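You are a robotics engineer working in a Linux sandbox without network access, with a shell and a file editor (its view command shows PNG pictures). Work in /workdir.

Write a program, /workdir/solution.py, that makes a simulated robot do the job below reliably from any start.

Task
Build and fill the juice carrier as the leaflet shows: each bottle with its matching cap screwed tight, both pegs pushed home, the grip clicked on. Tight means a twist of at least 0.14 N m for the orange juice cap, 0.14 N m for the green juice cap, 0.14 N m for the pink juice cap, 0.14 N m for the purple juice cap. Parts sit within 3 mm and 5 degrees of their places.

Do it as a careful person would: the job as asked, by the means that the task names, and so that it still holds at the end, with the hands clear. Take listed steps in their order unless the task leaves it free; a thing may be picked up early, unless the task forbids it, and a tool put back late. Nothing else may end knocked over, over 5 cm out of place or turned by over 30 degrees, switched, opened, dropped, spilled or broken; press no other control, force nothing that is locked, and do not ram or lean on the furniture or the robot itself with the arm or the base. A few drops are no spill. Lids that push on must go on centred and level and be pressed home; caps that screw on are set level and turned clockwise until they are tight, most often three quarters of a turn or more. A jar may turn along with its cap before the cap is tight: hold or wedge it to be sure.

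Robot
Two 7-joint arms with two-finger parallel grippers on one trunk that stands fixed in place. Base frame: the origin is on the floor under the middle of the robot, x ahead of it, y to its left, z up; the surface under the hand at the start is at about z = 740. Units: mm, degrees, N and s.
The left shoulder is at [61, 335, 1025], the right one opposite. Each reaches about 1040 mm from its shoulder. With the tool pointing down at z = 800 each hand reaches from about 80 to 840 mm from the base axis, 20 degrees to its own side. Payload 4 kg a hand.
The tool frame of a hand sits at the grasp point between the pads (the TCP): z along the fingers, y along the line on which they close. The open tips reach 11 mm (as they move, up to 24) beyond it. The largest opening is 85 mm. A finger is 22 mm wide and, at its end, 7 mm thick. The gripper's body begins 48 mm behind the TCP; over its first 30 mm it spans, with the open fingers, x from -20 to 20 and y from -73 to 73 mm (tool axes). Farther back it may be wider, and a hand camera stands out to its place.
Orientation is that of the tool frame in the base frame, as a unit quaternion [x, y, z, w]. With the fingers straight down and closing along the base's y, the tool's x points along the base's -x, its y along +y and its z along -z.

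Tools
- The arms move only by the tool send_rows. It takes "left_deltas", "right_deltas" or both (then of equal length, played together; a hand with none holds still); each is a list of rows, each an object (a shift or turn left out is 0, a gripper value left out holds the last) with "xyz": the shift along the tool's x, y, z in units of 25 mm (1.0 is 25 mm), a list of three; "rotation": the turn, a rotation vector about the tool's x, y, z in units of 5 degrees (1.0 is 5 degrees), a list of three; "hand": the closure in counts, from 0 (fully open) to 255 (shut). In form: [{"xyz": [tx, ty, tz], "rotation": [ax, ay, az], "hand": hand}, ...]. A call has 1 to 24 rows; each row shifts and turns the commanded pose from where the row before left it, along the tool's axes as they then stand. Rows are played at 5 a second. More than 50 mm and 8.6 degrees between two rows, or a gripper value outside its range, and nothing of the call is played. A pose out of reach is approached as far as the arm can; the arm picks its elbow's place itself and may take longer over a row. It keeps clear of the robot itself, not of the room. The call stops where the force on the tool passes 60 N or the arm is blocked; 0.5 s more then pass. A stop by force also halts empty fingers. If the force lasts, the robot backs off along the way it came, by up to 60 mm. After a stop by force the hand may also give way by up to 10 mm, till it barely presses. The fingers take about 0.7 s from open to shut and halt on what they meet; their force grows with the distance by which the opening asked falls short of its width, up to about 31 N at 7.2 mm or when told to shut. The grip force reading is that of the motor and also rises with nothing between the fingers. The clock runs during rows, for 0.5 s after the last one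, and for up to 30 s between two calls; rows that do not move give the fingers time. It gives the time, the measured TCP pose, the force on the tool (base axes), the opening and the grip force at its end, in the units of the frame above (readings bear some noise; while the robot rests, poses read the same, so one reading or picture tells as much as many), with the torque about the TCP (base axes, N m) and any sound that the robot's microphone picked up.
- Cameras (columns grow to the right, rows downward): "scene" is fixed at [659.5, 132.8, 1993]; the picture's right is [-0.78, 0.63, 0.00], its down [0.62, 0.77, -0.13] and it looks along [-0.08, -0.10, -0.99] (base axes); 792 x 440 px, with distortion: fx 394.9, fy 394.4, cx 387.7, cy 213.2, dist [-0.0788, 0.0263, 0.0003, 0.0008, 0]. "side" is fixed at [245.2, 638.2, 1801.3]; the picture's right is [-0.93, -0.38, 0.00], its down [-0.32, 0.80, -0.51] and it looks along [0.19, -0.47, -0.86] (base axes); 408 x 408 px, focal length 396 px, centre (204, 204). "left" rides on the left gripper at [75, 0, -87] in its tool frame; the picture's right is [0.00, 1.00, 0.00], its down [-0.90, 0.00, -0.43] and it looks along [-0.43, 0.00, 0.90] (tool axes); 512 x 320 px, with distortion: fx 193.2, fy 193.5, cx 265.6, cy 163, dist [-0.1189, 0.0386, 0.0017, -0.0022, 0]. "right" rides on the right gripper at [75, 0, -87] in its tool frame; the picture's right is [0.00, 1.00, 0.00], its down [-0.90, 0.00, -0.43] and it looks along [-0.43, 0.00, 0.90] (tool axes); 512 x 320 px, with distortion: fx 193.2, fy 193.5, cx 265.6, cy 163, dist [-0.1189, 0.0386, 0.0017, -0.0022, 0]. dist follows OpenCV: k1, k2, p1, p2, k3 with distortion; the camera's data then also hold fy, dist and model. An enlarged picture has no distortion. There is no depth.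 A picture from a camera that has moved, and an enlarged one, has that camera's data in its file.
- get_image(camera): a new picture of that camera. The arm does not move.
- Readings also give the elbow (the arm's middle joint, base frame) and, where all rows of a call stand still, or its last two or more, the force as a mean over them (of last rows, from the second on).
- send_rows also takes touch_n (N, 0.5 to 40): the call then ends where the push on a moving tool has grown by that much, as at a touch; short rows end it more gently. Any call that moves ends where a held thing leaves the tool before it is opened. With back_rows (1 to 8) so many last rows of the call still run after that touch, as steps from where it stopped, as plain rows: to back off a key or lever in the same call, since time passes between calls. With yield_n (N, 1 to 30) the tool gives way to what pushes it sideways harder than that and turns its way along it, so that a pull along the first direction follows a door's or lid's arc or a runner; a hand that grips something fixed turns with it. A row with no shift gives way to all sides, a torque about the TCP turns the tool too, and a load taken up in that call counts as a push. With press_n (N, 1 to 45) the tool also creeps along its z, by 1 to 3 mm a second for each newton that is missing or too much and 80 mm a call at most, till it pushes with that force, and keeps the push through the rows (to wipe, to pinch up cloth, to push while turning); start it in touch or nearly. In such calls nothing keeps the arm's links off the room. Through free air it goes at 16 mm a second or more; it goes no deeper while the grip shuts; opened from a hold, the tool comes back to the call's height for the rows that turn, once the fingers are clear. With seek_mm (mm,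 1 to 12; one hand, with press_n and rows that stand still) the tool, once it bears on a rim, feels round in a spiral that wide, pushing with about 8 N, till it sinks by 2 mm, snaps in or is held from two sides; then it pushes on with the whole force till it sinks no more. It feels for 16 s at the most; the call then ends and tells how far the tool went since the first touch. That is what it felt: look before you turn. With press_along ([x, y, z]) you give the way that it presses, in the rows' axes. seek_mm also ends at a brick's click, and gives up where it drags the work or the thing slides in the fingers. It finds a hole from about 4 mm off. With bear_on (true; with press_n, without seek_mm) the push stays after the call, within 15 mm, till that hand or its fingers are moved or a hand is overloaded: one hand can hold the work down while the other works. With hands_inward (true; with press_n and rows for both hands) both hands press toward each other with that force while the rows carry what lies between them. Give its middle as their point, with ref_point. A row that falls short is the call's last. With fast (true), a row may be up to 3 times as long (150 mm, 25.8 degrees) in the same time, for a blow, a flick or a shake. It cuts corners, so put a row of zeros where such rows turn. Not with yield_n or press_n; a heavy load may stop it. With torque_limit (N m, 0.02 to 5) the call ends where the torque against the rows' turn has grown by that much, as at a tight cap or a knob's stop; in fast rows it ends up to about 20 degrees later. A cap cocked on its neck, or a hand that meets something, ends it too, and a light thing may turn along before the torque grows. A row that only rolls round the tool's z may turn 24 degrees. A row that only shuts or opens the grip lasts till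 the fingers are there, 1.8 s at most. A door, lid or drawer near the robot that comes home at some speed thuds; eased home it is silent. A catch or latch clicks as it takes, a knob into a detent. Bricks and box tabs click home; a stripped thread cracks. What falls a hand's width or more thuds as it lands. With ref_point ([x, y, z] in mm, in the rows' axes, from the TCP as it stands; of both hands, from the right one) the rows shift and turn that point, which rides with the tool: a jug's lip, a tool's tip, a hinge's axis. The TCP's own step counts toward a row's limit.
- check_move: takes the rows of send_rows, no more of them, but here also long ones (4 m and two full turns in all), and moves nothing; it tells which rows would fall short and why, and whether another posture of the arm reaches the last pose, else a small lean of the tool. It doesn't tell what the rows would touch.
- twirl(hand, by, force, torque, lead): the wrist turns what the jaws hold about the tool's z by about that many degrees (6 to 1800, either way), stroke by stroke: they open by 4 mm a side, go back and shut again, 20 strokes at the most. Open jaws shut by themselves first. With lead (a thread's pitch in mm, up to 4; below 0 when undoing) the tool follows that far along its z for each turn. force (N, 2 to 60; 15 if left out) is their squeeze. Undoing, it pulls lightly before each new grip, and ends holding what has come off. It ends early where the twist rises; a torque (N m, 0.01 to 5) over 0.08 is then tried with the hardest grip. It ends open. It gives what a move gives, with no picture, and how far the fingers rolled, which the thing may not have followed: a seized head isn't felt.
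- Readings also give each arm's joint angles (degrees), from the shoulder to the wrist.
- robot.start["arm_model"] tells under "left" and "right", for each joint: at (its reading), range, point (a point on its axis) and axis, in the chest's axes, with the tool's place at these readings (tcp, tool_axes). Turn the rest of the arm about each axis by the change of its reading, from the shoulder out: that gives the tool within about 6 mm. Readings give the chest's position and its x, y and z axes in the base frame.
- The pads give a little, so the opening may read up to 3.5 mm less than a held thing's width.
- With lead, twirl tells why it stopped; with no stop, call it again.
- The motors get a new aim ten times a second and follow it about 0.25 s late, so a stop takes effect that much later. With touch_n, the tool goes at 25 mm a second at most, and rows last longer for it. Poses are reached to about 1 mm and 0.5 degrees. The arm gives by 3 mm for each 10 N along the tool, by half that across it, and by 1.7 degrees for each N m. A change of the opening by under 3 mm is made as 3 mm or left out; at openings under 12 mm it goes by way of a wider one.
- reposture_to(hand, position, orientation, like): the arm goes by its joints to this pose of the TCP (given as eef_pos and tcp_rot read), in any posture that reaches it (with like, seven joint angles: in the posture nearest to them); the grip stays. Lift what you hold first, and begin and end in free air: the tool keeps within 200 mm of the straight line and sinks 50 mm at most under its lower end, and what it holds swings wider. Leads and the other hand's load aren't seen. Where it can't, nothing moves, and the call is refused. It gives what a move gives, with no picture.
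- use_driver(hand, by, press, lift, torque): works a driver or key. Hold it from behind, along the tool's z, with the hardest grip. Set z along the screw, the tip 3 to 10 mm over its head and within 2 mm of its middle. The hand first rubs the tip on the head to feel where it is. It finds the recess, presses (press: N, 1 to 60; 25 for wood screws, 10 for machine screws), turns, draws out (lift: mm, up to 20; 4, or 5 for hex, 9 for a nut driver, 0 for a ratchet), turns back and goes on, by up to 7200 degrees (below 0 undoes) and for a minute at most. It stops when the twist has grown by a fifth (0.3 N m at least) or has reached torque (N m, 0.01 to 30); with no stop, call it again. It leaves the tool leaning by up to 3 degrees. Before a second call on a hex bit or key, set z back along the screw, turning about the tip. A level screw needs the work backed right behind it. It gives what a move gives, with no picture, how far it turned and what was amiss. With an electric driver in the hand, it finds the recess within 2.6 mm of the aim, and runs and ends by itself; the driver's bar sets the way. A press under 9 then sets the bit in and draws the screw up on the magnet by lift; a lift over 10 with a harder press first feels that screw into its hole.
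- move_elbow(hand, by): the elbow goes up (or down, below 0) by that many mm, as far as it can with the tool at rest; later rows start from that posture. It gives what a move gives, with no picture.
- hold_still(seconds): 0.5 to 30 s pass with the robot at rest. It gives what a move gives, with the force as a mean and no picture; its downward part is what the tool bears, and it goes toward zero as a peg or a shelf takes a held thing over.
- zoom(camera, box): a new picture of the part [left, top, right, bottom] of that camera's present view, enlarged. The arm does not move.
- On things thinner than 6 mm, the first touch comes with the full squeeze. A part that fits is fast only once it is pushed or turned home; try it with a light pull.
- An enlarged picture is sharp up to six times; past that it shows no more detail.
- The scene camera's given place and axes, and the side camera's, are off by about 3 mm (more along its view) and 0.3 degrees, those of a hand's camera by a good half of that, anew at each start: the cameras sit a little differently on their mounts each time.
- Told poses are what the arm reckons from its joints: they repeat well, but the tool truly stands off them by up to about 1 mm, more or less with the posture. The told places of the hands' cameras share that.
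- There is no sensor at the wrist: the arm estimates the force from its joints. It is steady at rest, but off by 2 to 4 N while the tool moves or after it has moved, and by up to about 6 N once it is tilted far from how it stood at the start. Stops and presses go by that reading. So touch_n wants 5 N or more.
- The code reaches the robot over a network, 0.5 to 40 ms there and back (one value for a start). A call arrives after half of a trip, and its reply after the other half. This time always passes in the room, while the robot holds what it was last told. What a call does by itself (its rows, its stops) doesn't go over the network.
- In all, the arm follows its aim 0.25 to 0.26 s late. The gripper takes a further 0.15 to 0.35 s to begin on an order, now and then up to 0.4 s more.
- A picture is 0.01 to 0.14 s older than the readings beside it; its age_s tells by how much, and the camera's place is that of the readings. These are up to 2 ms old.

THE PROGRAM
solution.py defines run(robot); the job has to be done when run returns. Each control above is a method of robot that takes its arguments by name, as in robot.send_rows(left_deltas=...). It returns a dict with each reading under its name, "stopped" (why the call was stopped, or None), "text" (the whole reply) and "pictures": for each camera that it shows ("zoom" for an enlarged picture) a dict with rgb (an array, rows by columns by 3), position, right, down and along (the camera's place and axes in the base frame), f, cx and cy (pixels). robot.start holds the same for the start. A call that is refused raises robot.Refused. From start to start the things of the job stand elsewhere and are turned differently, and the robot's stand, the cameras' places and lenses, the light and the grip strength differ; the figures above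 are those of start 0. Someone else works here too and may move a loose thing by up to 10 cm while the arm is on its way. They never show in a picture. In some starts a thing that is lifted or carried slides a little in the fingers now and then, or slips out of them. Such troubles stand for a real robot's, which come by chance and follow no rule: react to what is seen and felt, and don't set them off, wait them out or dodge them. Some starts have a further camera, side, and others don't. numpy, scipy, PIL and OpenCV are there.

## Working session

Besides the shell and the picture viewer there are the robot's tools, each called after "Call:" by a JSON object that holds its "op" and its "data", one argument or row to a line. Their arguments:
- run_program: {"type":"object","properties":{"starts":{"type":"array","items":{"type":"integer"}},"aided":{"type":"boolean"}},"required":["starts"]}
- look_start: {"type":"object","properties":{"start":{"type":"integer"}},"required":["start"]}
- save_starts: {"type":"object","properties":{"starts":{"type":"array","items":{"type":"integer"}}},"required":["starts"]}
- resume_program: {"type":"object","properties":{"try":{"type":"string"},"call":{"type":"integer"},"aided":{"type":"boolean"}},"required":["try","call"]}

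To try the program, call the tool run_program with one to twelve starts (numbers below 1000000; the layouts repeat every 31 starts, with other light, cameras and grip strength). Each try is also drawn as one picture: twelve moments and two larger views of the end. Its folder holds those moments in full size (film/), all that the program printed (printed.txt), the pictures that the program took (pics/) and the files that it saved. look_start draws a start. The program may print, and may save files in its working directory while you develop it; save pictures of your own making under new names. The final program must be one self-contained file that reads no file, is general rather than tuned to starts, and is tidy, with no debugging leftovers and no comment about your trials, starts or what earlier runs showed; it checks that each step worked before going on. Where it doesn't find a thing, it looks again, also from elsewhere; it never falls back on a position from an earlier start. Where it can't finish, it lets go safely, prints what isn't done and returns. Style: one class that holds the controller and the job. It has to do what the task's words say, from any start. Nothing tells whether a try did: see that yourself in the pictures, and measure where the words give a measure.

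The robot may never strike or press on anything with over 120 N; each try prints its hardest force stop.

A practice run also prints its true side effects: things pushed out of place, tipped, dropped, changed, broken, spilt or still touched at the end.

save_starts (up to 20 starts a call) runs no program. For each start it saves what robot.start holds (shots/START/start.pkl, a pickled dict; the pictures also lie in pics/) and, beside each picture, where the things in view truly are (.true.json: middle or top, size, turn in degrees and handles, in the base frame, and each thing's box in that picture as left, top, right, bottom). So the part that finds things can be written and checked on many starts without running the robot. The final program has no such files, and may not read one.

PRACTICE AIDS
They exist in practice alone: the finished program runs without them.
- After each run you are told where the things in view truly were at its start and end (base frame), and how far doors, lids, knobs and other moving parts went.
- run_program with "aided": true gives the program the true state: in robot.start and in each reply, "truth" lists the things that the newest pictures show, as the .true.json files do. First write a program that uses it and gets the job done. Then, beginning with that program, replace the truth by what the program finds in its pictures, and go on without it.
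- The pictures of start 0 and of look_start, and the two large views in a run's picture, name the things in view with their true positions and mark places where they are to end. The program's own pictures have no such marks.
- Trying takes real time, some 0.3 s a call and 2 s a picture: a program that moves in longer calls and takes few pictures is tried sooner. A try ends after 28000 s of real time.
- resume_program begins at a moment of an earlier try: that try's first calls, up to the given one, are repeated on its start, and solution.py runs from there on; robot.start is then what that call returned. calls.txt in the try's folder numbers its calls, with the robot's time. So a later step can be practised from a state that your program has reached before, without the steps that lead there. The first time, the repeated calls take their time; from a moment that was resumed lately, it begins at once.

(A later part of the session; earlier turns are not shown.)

```bash
cd /workdir; grep -h "^==" runs/031_start1/log.txt | head -18 | cut -c1-80;  cut -c1-220 runs/031_start2/log.txt | awk '/== green cap/{p=1} p' | head -14
```

```text
== placing the base call 0 clock 0.0 real 0 cpu 1
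== plain slat 1 call 39 clock 72.0 real 63 cpu 8
== plain slat 2 call 62 clock 108.2 real 102 cpu 13
== green slat 1 call 86 clock 145.6 real 143 cpu 18
== green slat 2 call 109 clock 180.4 real 185 cpu 23
== divider call 133 clock 214.9 real 224 cpu 28
== purple bottle call 168 clock 284.9 real 293 cpu 33
== pink bottle call 196 clock 327.9 real 342 cpu 37
== orange bottle call 223 clock 369.9 real 391 cpu 42
== green bottle call 250 clock 414.6 real 441 cpu 47
== purple cap call 276 clock 458.3 real 489 cpu 54
== pink cap call 304 clock 545.5 real 607 cpu 61
== orange cap call 332 clock 636.5 real 729 cpu 69
== green cap call 361 clock 726.3 real 856 cpu 78
== handle call 409 clock 840.4 real 1016 cpu 89
== peg 1 call 442 clock 900.6 real 1085 cpu 95
== drawing back call 479 clock 959.5 real 1143 cpu 104
== peg 1 call 480 clock 960.8 real 1144 cpu 104
== green cap call 342 clock 710.5 real 823 cpu 60
  f093 top: lel 0.45 bab 0.63 rar 0.58 grc 0.94 pe1 0.99 pe2 0.86 grg 0.80
  truth: carrier base (407, -5, 779, -106, 0); plain slat (346, 12, 767, -106, 0); green slat (346, 12, 797, -106, 0); plain slat+ (467, -22, 767, -106, 0); green slat+ (467, -22, 797, -106, 0); cross divider (407, -5, 7
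   take green cap right [ 585. -373.  765.   -0.    0. -240.] [ -4.  48.   0.  89.   0.  42. -56.]
  f094 inspect green cap: sup 0.74/77 col 1.00 at [ 587.  -372.5  739.7] -0.0 d [ 1.9  0.8 -0.3] [ 0. -0. -0.]
   [353] shut right 36.6 [0.6 0.3 0.6]
  f095 line_up base: sup 0.79/178 col 0.38 at [406.4  -5.2 739.4] 74.1 d [ 0.1  0.4 -0.1] [ 0.  -0.  -0.1]
  f096 line_up green bottle: sup 0.74/86 col 0.57 at [447.   16.5 751.6] 74.6 d [-0.   0.1  0.1] [0.  0.  0.5]
  f097 check_load green cap: sup 0.94/66 col -1.00 at [476.2 -14.7 881.1] -166.2 d [-1.2  2.3 -3. ] [ 1.5  0.8 -0. ]
  f098 line_up base: sup 0.78/183 col 0.37 at [406.5  -5.1 739.6] 74.0 d [ 0.1 -0.1  0.2] [ 0.  -0.  -0.1]
  f099 line_up green bottle: sup 0.74/85 col 0.57 at [447.   16.5 751.8] 74.8 d [-0.   0.1  0.1] [-0.   0.   0.3]
  f100 check_load green cap: sup 0.98/66 col -1.00 at [474.8 -12.3 884.1] -165.5 d [-0.2  0.   0.1] [-0.  0.  0.]
   [363] stopped in row 3 (right hand): TOUCH; the commanded pose now lies on the row's line, as fa [] 
   [363] lower short 11.5 [ 0.5 -1.  -0.1]
```

```bash
cd /workdir && ls && wc -l src/*.py && cat build.sh && cat src/a_core.py
```

```text
build.sh
dry.py
dv.py
explib.py
geo.py
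mos.py
pics
runs
sheet.py
shots
solution.py
src
start0
t1.py
t10.py
t11.py
t12.py
t13.py
t14.py
t15.py
t2.py
t3.py
t4.py
t5.py
t6.py
t7.py
t8.py
t9.py
tmp
vis.py
  312 src/a_core.py
  119 src/b_find.py
  144 src/c_parts.py
  418 src/d_arm.py
  134 src/dev.py
  488 src/e_job.py
    4 src/x.py
 1619 total
#!/bin/bash
# build.sh [tail files]: joins the sources into solution.py
cd /workdir/src && cat a_core.py $(ls b_*.py 2>/dev/null) c_parts.py d_arm.py e_job.py "$@" > ../solution.py && cd .. && python3 -c "
import time; t=time.time(); import solution; print('ok', round(time.time()-t,1))"
"""Builds and fills the juice carrier.

Lengths are in mm, angles in degrees, forces in N. A pose is a 4x4 matrix in the robot's base frame.
"""
import itertools

import cv2
import numpy as np
from scipy.optimize import least_squares
from scipy.spatial import ConvexHull, cKDTree
from scipy.spatial.transform import Rotation

X, Y, Z = np.eye(3)
inv, norm = np.linalg.inv, np.linalg.norm


# ------------------------------------------------------------------ poses

def frame(position=(0, 0, 0), yaw=0.0):
    c, s = np.cos(np.radians(yaw)), np.sin(np.radians(yaw))
    return np.array([[c, -s, 0, position[0]], [s, c, 0, position[1]], [0, 0, 1, position[2]], [0, 0, 0, 1]], float)


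def turn(rotvec):
    pose = np.eye(4)
    pose[:3, :3] = cv2.Rodrigues(np.radians(np.asarray(rotvec, float)))[0]
    return pose


def apply(pose, points):
    return np.asarray(points, float) @ pose[:3, :3].T + pose[:3, 3]


def place_of(pose):
    return pose[:3, 3]


def yaw_of(pose):
    return np.degrees(np.arctan2(pose[1, 0] - pose[0, 1], pose[0, 0] + pose[1, 1]))


def rotvec_of(pose):
    return Rotation.from_matrix(pose[:3, :3]).as_rotvec(degrees=True)


def moved(pose, axes, step):
    """The pose after a shift (step[:3]) and a turn (step[3:]) in the given axes."""
    return axes @ frame(step[:3]) @ turn(step[3:]) @ inv(axes) @ pose


def unit(v):
    return v / np.maximum(norm(v, axis=-1, keepdims=True), 1e-9)


def wrap(angle, period=360):
    return (angle + period / 2) % period - period / 2


# ------------------------------------------------------------------ shapes

def box(x, y, z):
    return np.array(list(itertools.product(x, y, z)), float)


def plate(outline, thickness):
    return np.array([(x, y, z) for x, z in outline for y in (-thickness / 2, thickness / 2)], float)


def ring(radius, z, half=0.0, n=24):
    """A circle, or with half > 0 a square with corners of that radius."""
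    angle = (np.arange(n) + 0.5) * 2 * np.pi / n
    c, s = np.cos(angle), np.sin(angle)
    r = radius / np.cos(np.pi / n / 1.5)
    return np.c_[r * c + half * np.sign(c), r * s + half * np.sign(s), np.full(n, z)]


def mirrored(*pieces, axis=0):
    return [piece * (1 - 2 * np.eye(3)[axis] * flip) for piece in pieces for flip in (0, 1)]


def edge_rows(a, b, n1, n2, spacing):
    """Points along an edge, each with the edge's direction and the normals of its two faces."""
    n = max(1, int(norm(b - a) / spacing))
    return [[a + (b - a) * (t + 0.5) / n, unit(b - a), n1, n2] for t in range(n)]


def hull_edges(hull, spacing):
    rows = []
    for i, neighbours in enumerate(hull.neighbors):
        for j in neighbours[neighbours > i]:
            n1, n2 = hull.equations[i, :3], hull.equations[j, :3]
            if n1 @ n2 < 0.9999:
                rows += edge_rows(*hull.points[np.intersect1d(hull.simplices[i], hull.simplices[j])], n1, n2, spacing)
    return np.array(rows)


def hull_skin(hull, spacing):
    """Points all over the surface, about that far apart."""
    points = []
    for a, b, c in hull.points[hull.simplices]:
        n = int(1.5 * max(norm(b - a), norm(c - a)) / spacing) + 1
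        u, v = np.triu_indices(n + 1)
        points.append(a + np.outer(u, b - a) / n + np.outer(n - v, c - a) / n)
    points = np.vstack(points)
    return points[np.unique(np.floor(points / spacing), axis=0, return_index=True)[1]]


def shape(*pieces, labels=(), spacing=3.0, bevel=0.5, bare=()):
    """A body made of convex pieces, each given by its corner points, with labels given by their four corners.

    The pieces whose numbers are in bare do not have the body's colour.
    """
    hulls = [ConvexHull(piece) for piece in pieces]
    planes = [np.unique(hull.equations.round(5), axis=0) for hull in hulls]
    edges = []
    for k, hull in enumerate(hulls):
        rows = hull_edges(hull, spacing)
        for other in planes[:k] + planes[k + 1:]:
            rows = rows[(rows[:, 0] @ other[:, :3].T + other[:, 3]).max(1) > 0.4]
        edges.append(rows)
    for label in labels:
        normal = unit(np.cross(label[1] - label[0], label[2] - label[1]))
        edges += [edge_rows(label[k - 1], label[k], normal, normal, spacing) for k in range(4)]
    corners = np.vstack(pieces)
    return {"pieces": pieces, "planes": planes, "edges": np.vstack(edges), "bevel": bevel, "corners": corners,
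            "bare": bare,
            "skin": np.vstack([hull_skin(hull, 2 * spacing) for hull in hulls]),
            "bounds": np.array([corners.min(0), corners.max(0)])}


def gripper_boxes(gap):
    """The gripper with its camera and wrist, as boxes (lowest and highest corner) in the tool frame."""
    h = gap / 2
    tip = np.sqrt(57.15 ** 2 - (h - 5.5) ** 2) - 33
    knuckle = 64 + 0.22 * h
    finger = [[(-11, h, tip - 7), (11, h + 7.5, tip)], [(-11, h, tip - 40), (11, h + 14, tip - 7)],
              [(-18, h, -60), (18, h + 14, tip - 38)]]
    depths, widths = np.linspace(tip - 41, -62, 6), np.linspace(min(h + 28, knuckle), knuckle, 6)
    finger += [[(-14, h, depths[k + 1]), (14, widths[k + 1], depths[k])] for k in range(5)]
    other = [[(a[0], -b[1], a[2]), (b[0], -a[1], b[2])] for a, b in finger]
    body = [[(-14, -knuckle, -80), (14, knuckle, -62)], [(-20, -43, -100), (20, 43, -48)],
            [(-54, -14, -122), (0, 14, -80)], [(0, -14, -130), (102, 14, -78)],
            [(-38, -22, -150), (38, 22, -92)], [(-22, -38, -150), (22, 38, -92)],
            [(0, -45, -172), (80, 45, -140)], [(-44, -44, -355), (44, 44, -140)]]
    return np.array(finger + other + body, float)


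def box_distance(points, bounds):
    """Smallest distance from the points to the boxes; below zero where a point is inside."""
    if not len(points):
        return np.inf
    beyond = np.abs(points[:, None] - bounds.mean(1)) - (bounds[:, 1] - bounds[:, 0]) / 2
    return (norm(np.maximum(beyond, 0), axis=2) + np.minimum(beyond.max(2), 0)).min()


# ------------------------------------------------------------------ pictures

def as_view(picture, correction=np.eye(4)):
    """A picture with its camera's pose, its tones on a logarithmic scale, and its colours against its grey parts."""
    pose = frame(picture["position"])
    pose[:3, :3] = Rotation.from_matrix(np.c_[picture["right"], picture["down"], picture["along"]]).as_matrix()
    r, g, b = np.log(cv2.GaussianBlur(picture["rgb"].astype(np.float32), (0, 0), 1.0) + 25).transpose(2, 0, 1)
    tones = np.dstack([0.25 * (r + g + b), r - b, 1.2 * g - 0.6 * (r + b)])
    some = tones[::4, ::4].reshape(-1, 3)
    chroma = norm(some[:, 1:], axis=1)
    light, u, v = (tones - np.median(some[chroma <= max(0.25, chroma.min())], axis=0)).transpose(2, 0, 1)
    return {**picture, "pose": correction @ pose, "tones": tones, "covers": [], "paints": {},
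            "colours": (np.degrees(np.arctan2(v, u)), np.hypot(u, v), light), "vacant": np.ones_like(light)}


def project(view, points):
    p = apply(inv(view["pose"]), points)
    depth = np.maximum(p[..., 2], 1.0)
    x, y = p[..., 0] / depth, p[..., 1] / depth
    if "dist" in view:
        k1, k2, p1, p2, _ = view["dist"]
        r2 = x * x + y * y
        k = 1 + k1 * r2 + k2 * r2 * r2
        x, y = x * k + 2 * p1 * x * y + p2 * (r2 + 2 * x * x), y * k + p1 * (r2 + 2 * y * y) + 2 * p2 * x * y
    return np.stack([view["cx"] + view["f"] * x, view["cy"] + view.get("fy", view["f"]) * y], -1) - 0.5


def point_under(view, uv, height):
    """The point at that height which the pixel shows."""
    flat = (np.array(uv, float) + 0.5 - (view["cx"], view["cy"])) / (view["f"], view.get("fy", view["f"]))
    flat = cv2.undistortPoints(flat[None, None], np.eye(3), np.array(view.get("dist", np.zeros(5)), float))[0, 0]
    eye, ray = place_of(view["pose"]), view["pose"][:3, :3] @ (*flat, 1)
    return eye + ray * (height - eye[2]) / min(ray[2], -0.1)


def sample(image, uv):
    uv = uv.astype(np.float32)
    return cv2.remap(image, uv[..., 0], uv[..., 1], cv2.INTER_LINEAR, borderMode=cv2.BORDER_REPLICATE)


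def hidden(points, eye, model, pose):
    """Which of the points the body hides from the eye."""
    back = inv(pose)
    start = apply(back, points)
    way = apply(back, eye) - start
    result = np.zeros(len(points), bool)
    for planes in model["planes"]:
        offset, rate = start @ planes[:, :3].T + planes[:, 3], way @ planes[:, :3].T
        t = -offset / np.where(np.abs(rate) < 1e-9, 1e-9, rate)
        enter = np.where(rate <= -1e-9, t, 0).max(1).clip(0)
        leave = np.where(rate > -1e-9, t, 1).min(1).clip(None, 1)
        result |= enter < leave
    return result


def visible_edges(view, model, pose, others):
    """Points and directions of the outline and the sharp edges that the picture should show."""
    eye = place_of(view["pose"])
    point = apply(pose, model["edges"][:, 0])
    along, n1, n2 = (model["edges"][:, 1:] @ pose[:3, :3].T).transpose(1, 0, 2)
    sight = unit(eye - point)
    f1, f2, bend = (n1 * sight).sum(1), (n2 * sight).sum(1), (n1 * n2).sum(1)
    outline = f1 * f2 <= 0
    keep = outline | ((f1 > 0.12) & (f2 > 0.12) & ((bend < 0.5) | (bend > 0.9999)))
    keep &= np.abs((along * sight).sum(1)) < 0.98
    outward = unit(n1 + n2)
    across = unit(np.cross(along, sight))
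    across *= np.sign((across * outward).sum(1))[:, None]
    point = point + model["bevel"] * (np.where(outline[:, None], across, outward) - (n1 + n2) / (1 + bend)[:, None])
    point, along, outward = point[keep], along[keep], outward[keep]
    uv = project(view, point)
    height, width = view["rgb"].shape[:2]
    keep = (uv > 3).all(1) & (uv < (width - 4, height - 4)).all(1) & ((point - eye) @ view["pose"][:3, 2] > 20)
    for body, place in [(model, pose), *others, *view["covers"]]:
        keep[keep] = ~hidden(point[keep] + (0.5 * model["bevel"] + 0.3) * outward[keep], eye, body, place)
    return point[keep], along[keep]


def edge_profiles(view, point, along, reach):
    """Strength of the picture's edges on a line across each model edge, in half pixels."""
    uv = project(view, point)
    tangent = unit(project(view, point + 0.1 * along) - uv)
    normal = tangent[:, ::-1] * (1, -1)
    line = uv[:, None] + np.arange(-reach - 1, reach + 1.1, 0.5)[None, :, None] * normal[:, None]
    tones = sum(sample(view["tones"], line + s * tangent[:, None]) for s in (-2, 0, 2)) / 3
    return uv, normal, norm(tones[:, 4:] - tones[:, :-4], axis=2) / 2


def nearest_peaks(strength, expected, window):
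    """Offset (pixels) and worth (0 to 1) of the best edge near the expected offset on each line."""
    middle = strength.shape[1] // 2
    left, centre, right = strength[:, :-2], strength[:, 1:-1], strength[:, 2:]
    offset = (np.arange(1, strength.shape[1] - 1) - middle) / 2
    offset = offset + 0.25 * (left - right) / np.minimum(left - 2 * centre + right, -1e-9)
    worth = np.where((centre >= left) & (centre > right), centre / (centre + 0.03), 0)
    best = (worth * np.exp(-0.5 * ((offset - expected[:, None]) / window).clip(-9, 9) ** 2)).argmax(1)
    rows = np.arange(len(best))
    return np.where(worth[rows, best] > 0, offset[rows, best], middle), worth[rows, best]


def best_step(flow, strength, state, scatter, rng):
    """Random search, coarse to fine, for the step that puts most model edges on picture edges."""
    pick = rng.permutation(len(flow))[:300]
    flow, worth = flow[pick], (strength / (strength + 0.03))[pick].astype(np.float32)
    middle = worth.shape[1] // 2
    steps = np.vstack([np.zeros(6), 1.2 * scatter * rng.standard_normal((3000, 6))])
    size = scatter * norm(flow, axis=1).mean()
    for shrink in (0.35, 0.17, 0.08, 0.04, 0.02):
        blur = max(0.7, 0.8 * shrink * size)
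        table = cv2.GaussianBlur(cv2.dilate(worth, np.ones((1, 2 * int(blur) + 1))), (0, 1), 1.5 * blur)
        table -= table.mean(1, keepdims=True)
        table[:, [0, -1]] = 0
        index = np.rint(middle + 2 * steps @ flow.T).astype(int).clip(0, 2 * middle)
        score = table[np.arange(len(flow)), index].mean(1) - 0.002 * ((steps + state) ** 2).sum(1)
        elite = steps[np.argsort(-score)[:30]]
        steps = np.vstack([elite, np.repeat(elite, 25, 0) + shrink * scatter * rng.standard_normal((750, 6))])
    return elite[0]


def fit(model, pose, views, spread, axes=None, others=()):
    """The pose near the given one at which the model's edges lie on the pictures' edges.

    spread is the expected error, as shifts and turns in the given axes (the body's own if left out).
    The result's support is the share of the edges that were found.
    """
    axes = pose if axes is None else axes
    spread = np.asarray(spread, float)
    rng = np.random.default_rng(0)
    state = np.zeros(6)
    for scatter in (1.0, 0.3, 0.0, 0.0):
        now = moved(pose, axes, state * spread)
        nudges = [moved(pose, axes, (state + 0.01 * e) * spread) @ inv(now) for e in np.eye(6)]
        parts = []
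        for view in views:
            point, along = visible_edges(view, model, now, others)
            if len(point):
                uv = project(view, point)
                flow = np.stack([project(view, apply(nudge, point)) - uv for nudge in nudges], 2) / 0.01
                parts.append((view, point, along, flow))
        if sum(len(part[1]) for part in parts) < 12:
            return {"pose": pose, "support": 0.0, "count": 0, "matches": []}
        reach = int(min(70, 6 + 2.5 * scatter * max(norm(part[3], axis=(1, 2)).mean() for part in parts)))
        probes = [edge_profiles(view, point, along, reach) for view, point, along, _ in parts]
        flow = np.vstack([np.einsum("nk,nkj->nj", probe[1], part[3]) for probe, part in zip(probes, parts)])
        strength = np.vstack([probe[2] for probe in probes])
        step = best_step(flow, strength, state, scatter, rng) if scatter else np.zeros(6)
        for window in (2.0, 1.5, 1.0, 1.0, 1.0):
            found, worth = nearest_peaks(strength, flow @ step, window)
            weight = 0.5 * worth ** 2 / (1 + ((found - flow @ step) / (0.7 * window)) ** 2) ** 2
            step = np.linalg.solve(flow.T @ (flow * weight[:, None]) + np.eye(6), flow.T @ (weight * found) - state)
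        state = state + step
    hit = (np.abs(found - flow @ step) < 1.0) & (worth > 0.25)
    cuts = np.cumsum([len(part[1]) for part in parts])[:-1]
    matches = [(part[0], apply(inv(now), part[1]), probe[0] + f[:, None] * probe[1], probe[1], w)
               for part, probe, f, w in zip(parts, probes, np.split(found, cuts), np.split(weight, cuts))]
    return {"pose": moved(pose, axes, state * spread), "support": hit.mean(), "count": len(hit), "matches": matches}
```

```bash
cd /workdir && cat src/b_find.py src/c_parts.py
```

```text
# ------------------------------------------------------------------ finding things

def top_view(views, low, high, level, scale):
    """Pictures from one place, redrawn as one that looks straight down on that part of the table."""
    eye = place_of(views[0]["pose"])
    x, y = np.meshgrid(*[np.arange(high[k] - scale / 2, low[k], -scale) for k in (0, 1)], indexing="ij")
    points = np.dstack([x, y, np.full_like(x, level)])
    rgb, known = np.zeros(points.shape, np.float32), np.zeros(x.shape, bool)
    for view in views:
        uv = project(view, points)
        local = apply(inv(view["pose"]), points)
        inside = (uv > 1).all(2) & (uv < np.array(view["rgb"].shape[1::-1]) - 2).all(2)
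        inside &= norm(local[..., :2], axis=2) < 2 * local[..., 2]
        part = sample(view["rgb"].astype(np.float32), uv)
        if (inside & known).any():
            part *= rgb[inside & known].mean(0) / part[inside & known].mean(0)
        rgb[inside], known = part[inside], known | inside
    rgb[~known] = np.median(rgb[known], axis=0)
    return as_view({"rgb": rgb.clip(0, 255).astype(np.uint8), "position": eye, "right": -Y, "down": -X, "along": -Z,
                    "f": (eye[2] - level) / scale, "cx": (high[1] - eye[1]) / scale, "cy": (high[0] - eye[0]) / scale})


def paint_map(view, paint):
    """How well (0 to 1) each pixel fits a colour."""
    if paint not in view["paints"]:
        view["paints"][paint] = np.prod([(np.minimum(value - low, high - value) / soft + 1).clip(0, 1) for
                                         value, (low, high), soft in zip(view["colours"], paint, (4, 0.08, 0.1))], 0)
    return view["paints"][paint]


def fill(image, uv, value):
    cv2.fillConvexPoly(image, cv2.convexHull((16 * uv.clip(-1e4, 1e4)).astype(np.int32)), value, cv2.LINE_8, 4)


def blank_out(view, model, pose, margin=2.5):
    """Marks the pixels that show a body as accounted for."""
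    for piece in model["pieces"]:
        grown = apply(pose, (piece[:, None] + margin * np.r_[np.eye(3), -np.eye(3)]).reshape(-1, 3))
        if ((grown - place_of(view["pose"])) @ view["pose"][:3, 2]).min() > 5:
            fill(view["vacant"], project(view, grown), 0)


def match(view, parts, pose, reach):
    """Lays the outlines of coloured parts (model, paint, pose in the group) over the picture, up to reach (mm) aside.

    Returns the best score and its pose. The score is the share of the right colours inside less that just outside.
    """
    paints = list({paint: None for _, paint, _ in parts})
    pieces = [(apply(pose @ place, piece), 255 if k in model["bare"] else paints.index(paint) + 1)
              for model, paint, place in parts for k, piece in enumerate(model["pieces"])]
    corners = np.vstack([points for points, _ in pieces])
    middle = (corners.min(0) + corners.max(0)) / 2
    depths = (corners - place_of(view["pose"])) @ view["pose"][:3, 2]
    pixel, uv = depths.mean() / view["f"], project(view, corners)
    if depths.min() < 30 or np.ptp(uv, axis=0).max() > 1500:
        return -1.0, pose
    halo, reach = int(7 / pixel) + 1, int(reach / pixel)
    low = uv.min(0) - halo - 1
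    size = (np.ptp(uv, axis=0) + 2 * halo + 4).astype(int)
    labels = np.zeros(size[::-1], np.uint8)
    for points, label in sorted(pieces, key=lambda piece: piece[0][:, 2].max()):
        fill(labels, project(view, points) - low, label)
    around = (cv2.dilate(labels, np.ones((2 * halo + 1,) * 2)) > 0) & (cv2.dilate(labels, np.ones((3, 3))) == 0)
    painted = max(1, ((labels > 0) & (labels < 255)).sum())
    window = np.array([[1, 0, reach - low[0]], [0, 1, reach - low[1]]]), tuple((size + 2 * reach).tolist())
    score = 0
    for label, paint in enumerate(paints, 1):
        found = cv2.warpAffine(paint_map(view, paint), *window) * cv2.warpAffine(view["vacant"], *window)
        weights = ((labels == label) / painted - around / around.sum()).astype(np.float32)
        score = score + cv2.matchTemplate(found, weights, cv2.TM_CCORR)
    _, best, _, shift = cv2.minMaxLoc(score)
    return best, frame(point_under(view, project(view, middle) + shift - reach, middle[2]) - middle) @ pose


def settle(view, parts, rest, pose, reach, sweep):
    """Matches a group that rests in that way near the pose, then fits its first part's edges.

    Returns the pose and its merit: 1 for a thing in plain sight, about half of that for a half hidden one.
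    """
    pivot = pose @ inv(rest) @ frame(apply(rest, parts[0][0]["bounds"].mean(0)))
    score, pose = max((match(view, parts, moved(pose, pivot, (0, 0, 0, 0, 0, angle)), reach)
                       for angle in {-sweep, 0, sweep}), key=lambda found: found[0])
    result = fit(parts[0][0], pose, [view], (reach / 5, reach / 5, 0.05, 0.01, 0.01, 0.01 + sweep), frame(place_of(pose)),
                 [(model, pose @ place) for model, _, place in parts[1:]])
    return result["pose"], score * (0.1 + 1.1 * result["support"])


def search(view, parts, rest, yaws):
    """Pose and merit of the best match anywhere on the table, for a group that rests at that height and lean."""
    corners = apply(rest, np.vstack([apply(place, model["corners"]) for model, _, place in parts]))
    middle, size = (corners.min(0) + corners.max(0)) / 2, norm(np.ptp(corners, axis=0)[:2])
    pixels = size * view["f"] / (view["pose"][2, 3] - middle[2])
    mass = np.max([paint_map(view, paint) for _, paint, _ in parts], 0) * view["vacant"]
    inner, outer = [cv2.blur(cv2.blur(mass, (n, n)), (n, n)) for n in (int(0.4 * pixels) | 1, int(pixels) | 1)]
    contrast, best, tried = inner - outer, (rest, 0.0), 0
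    while best[1] < 0.7 and tried < 5 and contrast.max() > 0.06:
        peak = cv2.minMaxLoc(contrast)[3]
        cv2.circle(contrast, peak, int(0.6 * pixels) + 1, 0, -1)
        place = point_under(view, peak, middle[2])
        if (WORK_AREA[0] < place[:2]).all() and (place[:2] < WORK_AREA[1]).all():
            tried += 1
            score, pose = max((match(view, parts, frame(place, yaw) @ frame(-middle) @ rest, 10 + size / 5)
                               for yaw in yaws), key=lambda found: found[0])
            if score > 0.75 * best[1]:
                found = settle(view, parts, rest, pose, 8 + size / 25, np.ptp(yaws[:2]) / 3)
                best = max(best, found, key=lambda found: found[1])
    return best


def paint_share(view, model, paint, pose, others):
    """How much of what the picture should show of a body has its colour."""
    points = apply(pose, 0.9 * model["skin"] + 0.1 * model["bounds"].mean(0))
    uv = project(view, points)
    shown = (uv > 0).all(1) & (uv < view["rgb"].shape[1::-1]).all(1)
    for body, place in [*others, *view["covers"]]:
        shown[shown] = ~hidden(points[shown], place_of(view["pose"]), body, place)
    return sample(paint_map(view, paint), uv[shown][None]).mean() if shown.any() else 0.0

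# ------------------------------------------------------------------ the robot and the kit

TABLE = 740.0
WORK_AREA = np.array([(285.0, -720.0), (1060.0, 720.0)])
SIDE = {"left": 1, "right": -1}
OTHER = {"left": "right", "right": "left"}
SHOULDER = np.array([61.0, 335.0, 1025.0])
WRIST = 309.5                  # from the TCP back to the wrist's middle
ARM_SPAN = (262.0, 724.0)      # from the shoulder to the wrist
UPPER_ARM, FOREARM = 421.0, 314.5
EASY_TWIST = 15.0              # the last joint's angle from which it can turn equally far both ways
DOWN = np.diag([-1.0, 1, -1, 1])

# Each model has its origin in the middle of its underside; boards lie along x.
MODELS = {
    "base": shape(box((-71.5, 71.5), (-72.9, 72.9), (0, 12)), *mirrored(
        box((63.3, 71.5), (-72.9, 72.9), (12, 78)),
        *mirrored(box((57.6, 63.3), (4.3, 58.9), (12, 78)), box((57.6, 63.3), (65.6, 72.9), (12, 78)),
                  box((3.5, 57.6), (4.5, 7.5), (12, 20)), box((3.5, 6.5), (7.5, 59), (12, 20)), axis=1))),
    "slat": shape(box((-63, 63), (-3, 3), (0, 30)), spacing=2.0),
    "divider": shape(box((-58, 58), (-3, 3), (0, 30)), *mirrored(box((4.5, 58), (-3, 3), (30, 60))), spacing=2.0),
    "handle": shape(*mirrored(box((3.5, 63), (-4, 4), (0, 30)),
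                              plate([(39.7, 139), (60.9, 139), (55.9, 165), (39.7, 165)], 8)),
                    box((-63, 63), (-4, 4), (30, 43.5)), box((-49, 49), (-4, 4), (43.5, 53)),
                    plate([(-63, 53), (63, 53), (63, 128), (60.9, 139), (-60.9, 139), (-63, 128)], 8),
                    plate([(-55.9, 165), (55.9, 165), (52, 185), (-52, 185)], 8), bevel=0.8),
    "peg": shape(box((-8.75, 8.75), (-7.9, 7.9), (0, 15.8)),
                 np.vstack([ring(3.9, -8.75, n=16), ring(3.9, -27, n=16), ring(2.1, -29.5, n=16)])[:, ::-1] + 7.9 * Z,
                 spacing=1.5, bevel=1.1),
    "grip": shape(box((-38, 38), (-9, 9), (14, 20)), *mirrored(box((-38, 38), (4.5, 9), (0, 14)), axis=1),
                  spacing=2.0, bevel=1.4),
    "bottle": shape(np.vstack([ring(9, 0, 14.5), ring(9, 84, 14.5), ring(15, 100)]),
                    np.vstack([ring(15, 100), ring(15, 117.7)]),
                    labels=[apply(frame(yaw=yaw), box((23.7,), (-16.8, 16.8), (42.5, 73))[[0, 2, 3, 1]])
                            for yaw in (0, 90, 180, 270)], bare=(1,)),
    "cap": shape(np.vstack([ring(18.5, 0, n=48), ring(18.5, 14, n=48)]), spacing=2.0),
    "rack": shape(box((-52, 52), (-158, 60), (0, 12)), *mirrored(
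        *[box((0, 50), (y + s * 4, y + s * 9), (12, 22)) for y in range(-140, 1, 35) for s in (-1, 1)],
        *[box((0, 50), (40 + s * 5, 40 + s * 10), (12, 34)) for s in (-1, 1)]), spacing=4.0),
    "leaflet": shape(np.vstack([box((0, 170), (-210, 210), (0,)), box((148,), (-210, 210), (257,))]), spacing=8.0),
}
SYMMETRY = {"leaflet": 360, "rack": 360, "base": 180, "slat": 180, "divider": 180, "handle": 180, "peg": 360, "grip": 180, "bottle": 90, "cap": 30}

# The ranges of hue, chroma and lightness of each thing's colour, measured against the table's grey.
WOOD = ((3, 16), (0.3, 0.8), (-0.9, 0.5))
BROWN = ((-14, 1), (0.2, 0.6), (-2, -0.2))
PAINTS = {
    "base": WOOD, "plain slat": WOOD, "divider": WOOD, "handle": WOOD, "rack": BROWN, "peg": BROWN,
    "green slat": ((70, 112), (0.2, 2), (-2, 0.3)),
    "grip": ((-200, 200), (-1, 0.15), (-2, -0.44)),
    "leaflet": ((-200, 200), (-1, 0.25), (0.15, 2)),
    "orange cap": ((-4, 16), (0.85, 3), (-1, 0.5)), "orange bottle": ((-2, 22), (0.45, 3), (-0.6, 0.5)),
    "green cap": ((78, 112), (0.35, 3), (-1, 0.5)), "green bottle": ((28, 62), (0.25, 3), (-1, 0.5)),
    "pink cap": ((-66, -44), (0.35, 3), (-0.5, 0.5)), "pink bottle": ((-41, -15), (0.25, 3), (-0.5, 0.5)),
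    "purple cap": ((-145, -104), (0.25, 3), (-1, 0.5)), "purple bottle": ((-100, -64), (0.14, 3), (-1, 0.2)),
}

# Where the boards stand across the rack.
RACK_SLOTS = {"green slat 1": -140, "plain slat 1": -105, "green slat 2": -70, "plain slat 2": -35,
              "divider": 0, "handle": 40}

# The leaflet's view from above, in the frame of the carrier's base.
CELLS = {"purple": (-32, 33.2), "pink": (32, 33.2), "orange": (-32, -33.2), "green": (32, -33.2)}
PEG_SEAT = np.array([80.25, 0, 52.3])
CAP_HEIGHT = 106.0             # of a tight cap's rim over its bottle's foot
KIT = ["leaflet", "base", "rack", *RACK_SLOTS, *[f"{colour} {kind}" for kind in ("cap", "bottle") for colour in CELLS],
       "peg 1", "peg 2", "grip"]


def kind_of(name):
    return next(word for word in name.split() if word in MODELS)


def model_of(name):
    return MODELS[kind_of(name)]


def paint_of(name):
    return PAINTS[name.rstrip(" 12")]


def yaws_of(name):
    """The turns in which a thing is searched for. The leaflet faces the robot."""
    if name == "leaflet":
        return np.arange(-30, 31, 6)
    return np.arange(0, SYMMETRY[kind_of(name)], {"cap": 30, "bottle": 15, "peg": 15}.get(kind_of(name), 9))


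def grasp(point, width, opening, yaw=0, pitch=0, roll=0, inset=7, cost=0.0, skew=0):
    """A hold with the pads on a point of a thing, that far (inset) from the finger tips.

    At yaw 0 the fingers come from above and close along the thing's y, with the camera on its -x side;
    pitch leans the hand towards +x. With roll the hand tips a board over in its slot, about the board's x,
    and with skew it turns a small thing on the table as the fingers close.
    "pose" is the tool's pose relative to the held thing, "pick" relative to the thing as it stands.
    """
    tip = gripper_boxes(width)[0, 1, 2]
    pose = frame(point, yaw) @ turn(pitch * Y) @ DOWN @ frame((inset - tip) * Z)
    return {"pose": pose, "pick": moved(pose, frame((*point[:2], 5)), (0, 0, 0, roll, 0, skew)), "width": width,
            "opening": opening + 2 * (point[2] - 5) * abs(np.radians(roll)), "slack": 3 + abs(skew) / 4,
            "cost": cost + (pitch / 30) ** 2 + (roll / 4) ** 2 + (skew / 15) ** 2}


def low_grasp(width, opening, yaw, pitch, x=0.0, skew=0):
    """A hold on a low thing, with the finger tips just over the table."""
    height = 2.5 + 6 * np.cos(np.radians(pitch)) + 11 * abs(np.sin(np.radians(pitch)))
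    return grasp((x, 0, height), width, opening, yaw, pitch, inset=6, skew=skew)


def bar_grasp(yaw, spin):
    """A level hold on the handle's top bar, with the lower finger in the hand hole."""
    pose = frame(175 * Z, yaw) @ turn(90 * Y) @ turn(spin * Z) @ frame(-14 * Z)
    return {"pose": pose, "pick": pose, "width": 20, "opening": 30, "slack": 3, "cost": 0.0}


LEANS = (0, 15, -15, 30, -30, 45, -45)
GRASPS = {
    "base": [grasp((64.5 * side, y, 66), 14, 40, yaw, pitch, inset=14, cost=abs(y) / 40)
             for side in (-1, 1) for y in (0, 28, -28) for yaw in (90, 270) for pitch in LEANS],
    "slat": [grasp((0, 0, 30 - depth / 2), 6, 16, yaw, 0, roll, depth / 2, (16 - depth) / 8)
             for yaw in (0, 180) for roll in (0, 5, -5) for depth in (16, 10)],
    "divider": [grasp((43 * side, 0, 53), 6, 16, 90 - 90 * side, pitch, roll)
                for side in (-1, 1) for pitch in (0, 10, 20) for roll in (0, 4, -4, 8, -8)],
    "handle": [bar_grasp(yaw, spin) for yaw in (90, 270) for spin in (90, 270)]
    + [grasp((0, 0, 175), 8, 30, yaw, pitch, inset=10, cost=1) for yaw in (0, 180) for pitch in LEANS[:5]],
    "bottle": [grasp((0, 0, 110), 28, 60, yaw, pitch, inset=8) for yaw in range(0, 360, 30) for pitch in LEANS],
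    "cap": [low_grasp(37, 62, yaw, 0) for yaw in range(0, 360, 30)],
    "peg": [low_grasp(16, 40, 180, pitch, 5) for pitch in (-28, -36)],
    "grip": [grasp((0, 0, 14), 18, 42, yaw, pitch, inset=6) for yaw in (0, 180) for pitch in LEANS],
}


# Holds that only serve to move a thing to another place on the table.
ROUGH_GRASPS = {
    **GRASPS,
    "cap": [low_grasp(37, 62, yaw, pitch) for yaw in range(0, 360, 20) for pitch in (0, 12, 24, 36)],
    "peg": [low_grasp(width, width + 30, yaw, pitch, x, skew) for pitch in (0, 20, -20, 35, 45, 55)
            for width, yaw, x in ((16, 0, 0), (16, 180, 0), (38, 90, -10), (38, 270, -10))
            for skew in ((0, 15, -15, 30, -30) if width == 16 else (0, 12, -12))],
    "grip": GRASPS["grip"] + [low_grasp(width, opening, yaw + side, pitch, 0, skew) for side in (0, 180)
                              for width, opening, yaw, skews in ((18, 60, 0, (0, 20, -20, 35, -35)), (76, 85, 90, (0,)))
                              for pitch in (0, 20, -20, 35, 45, 55) for skew in skews],
}
```

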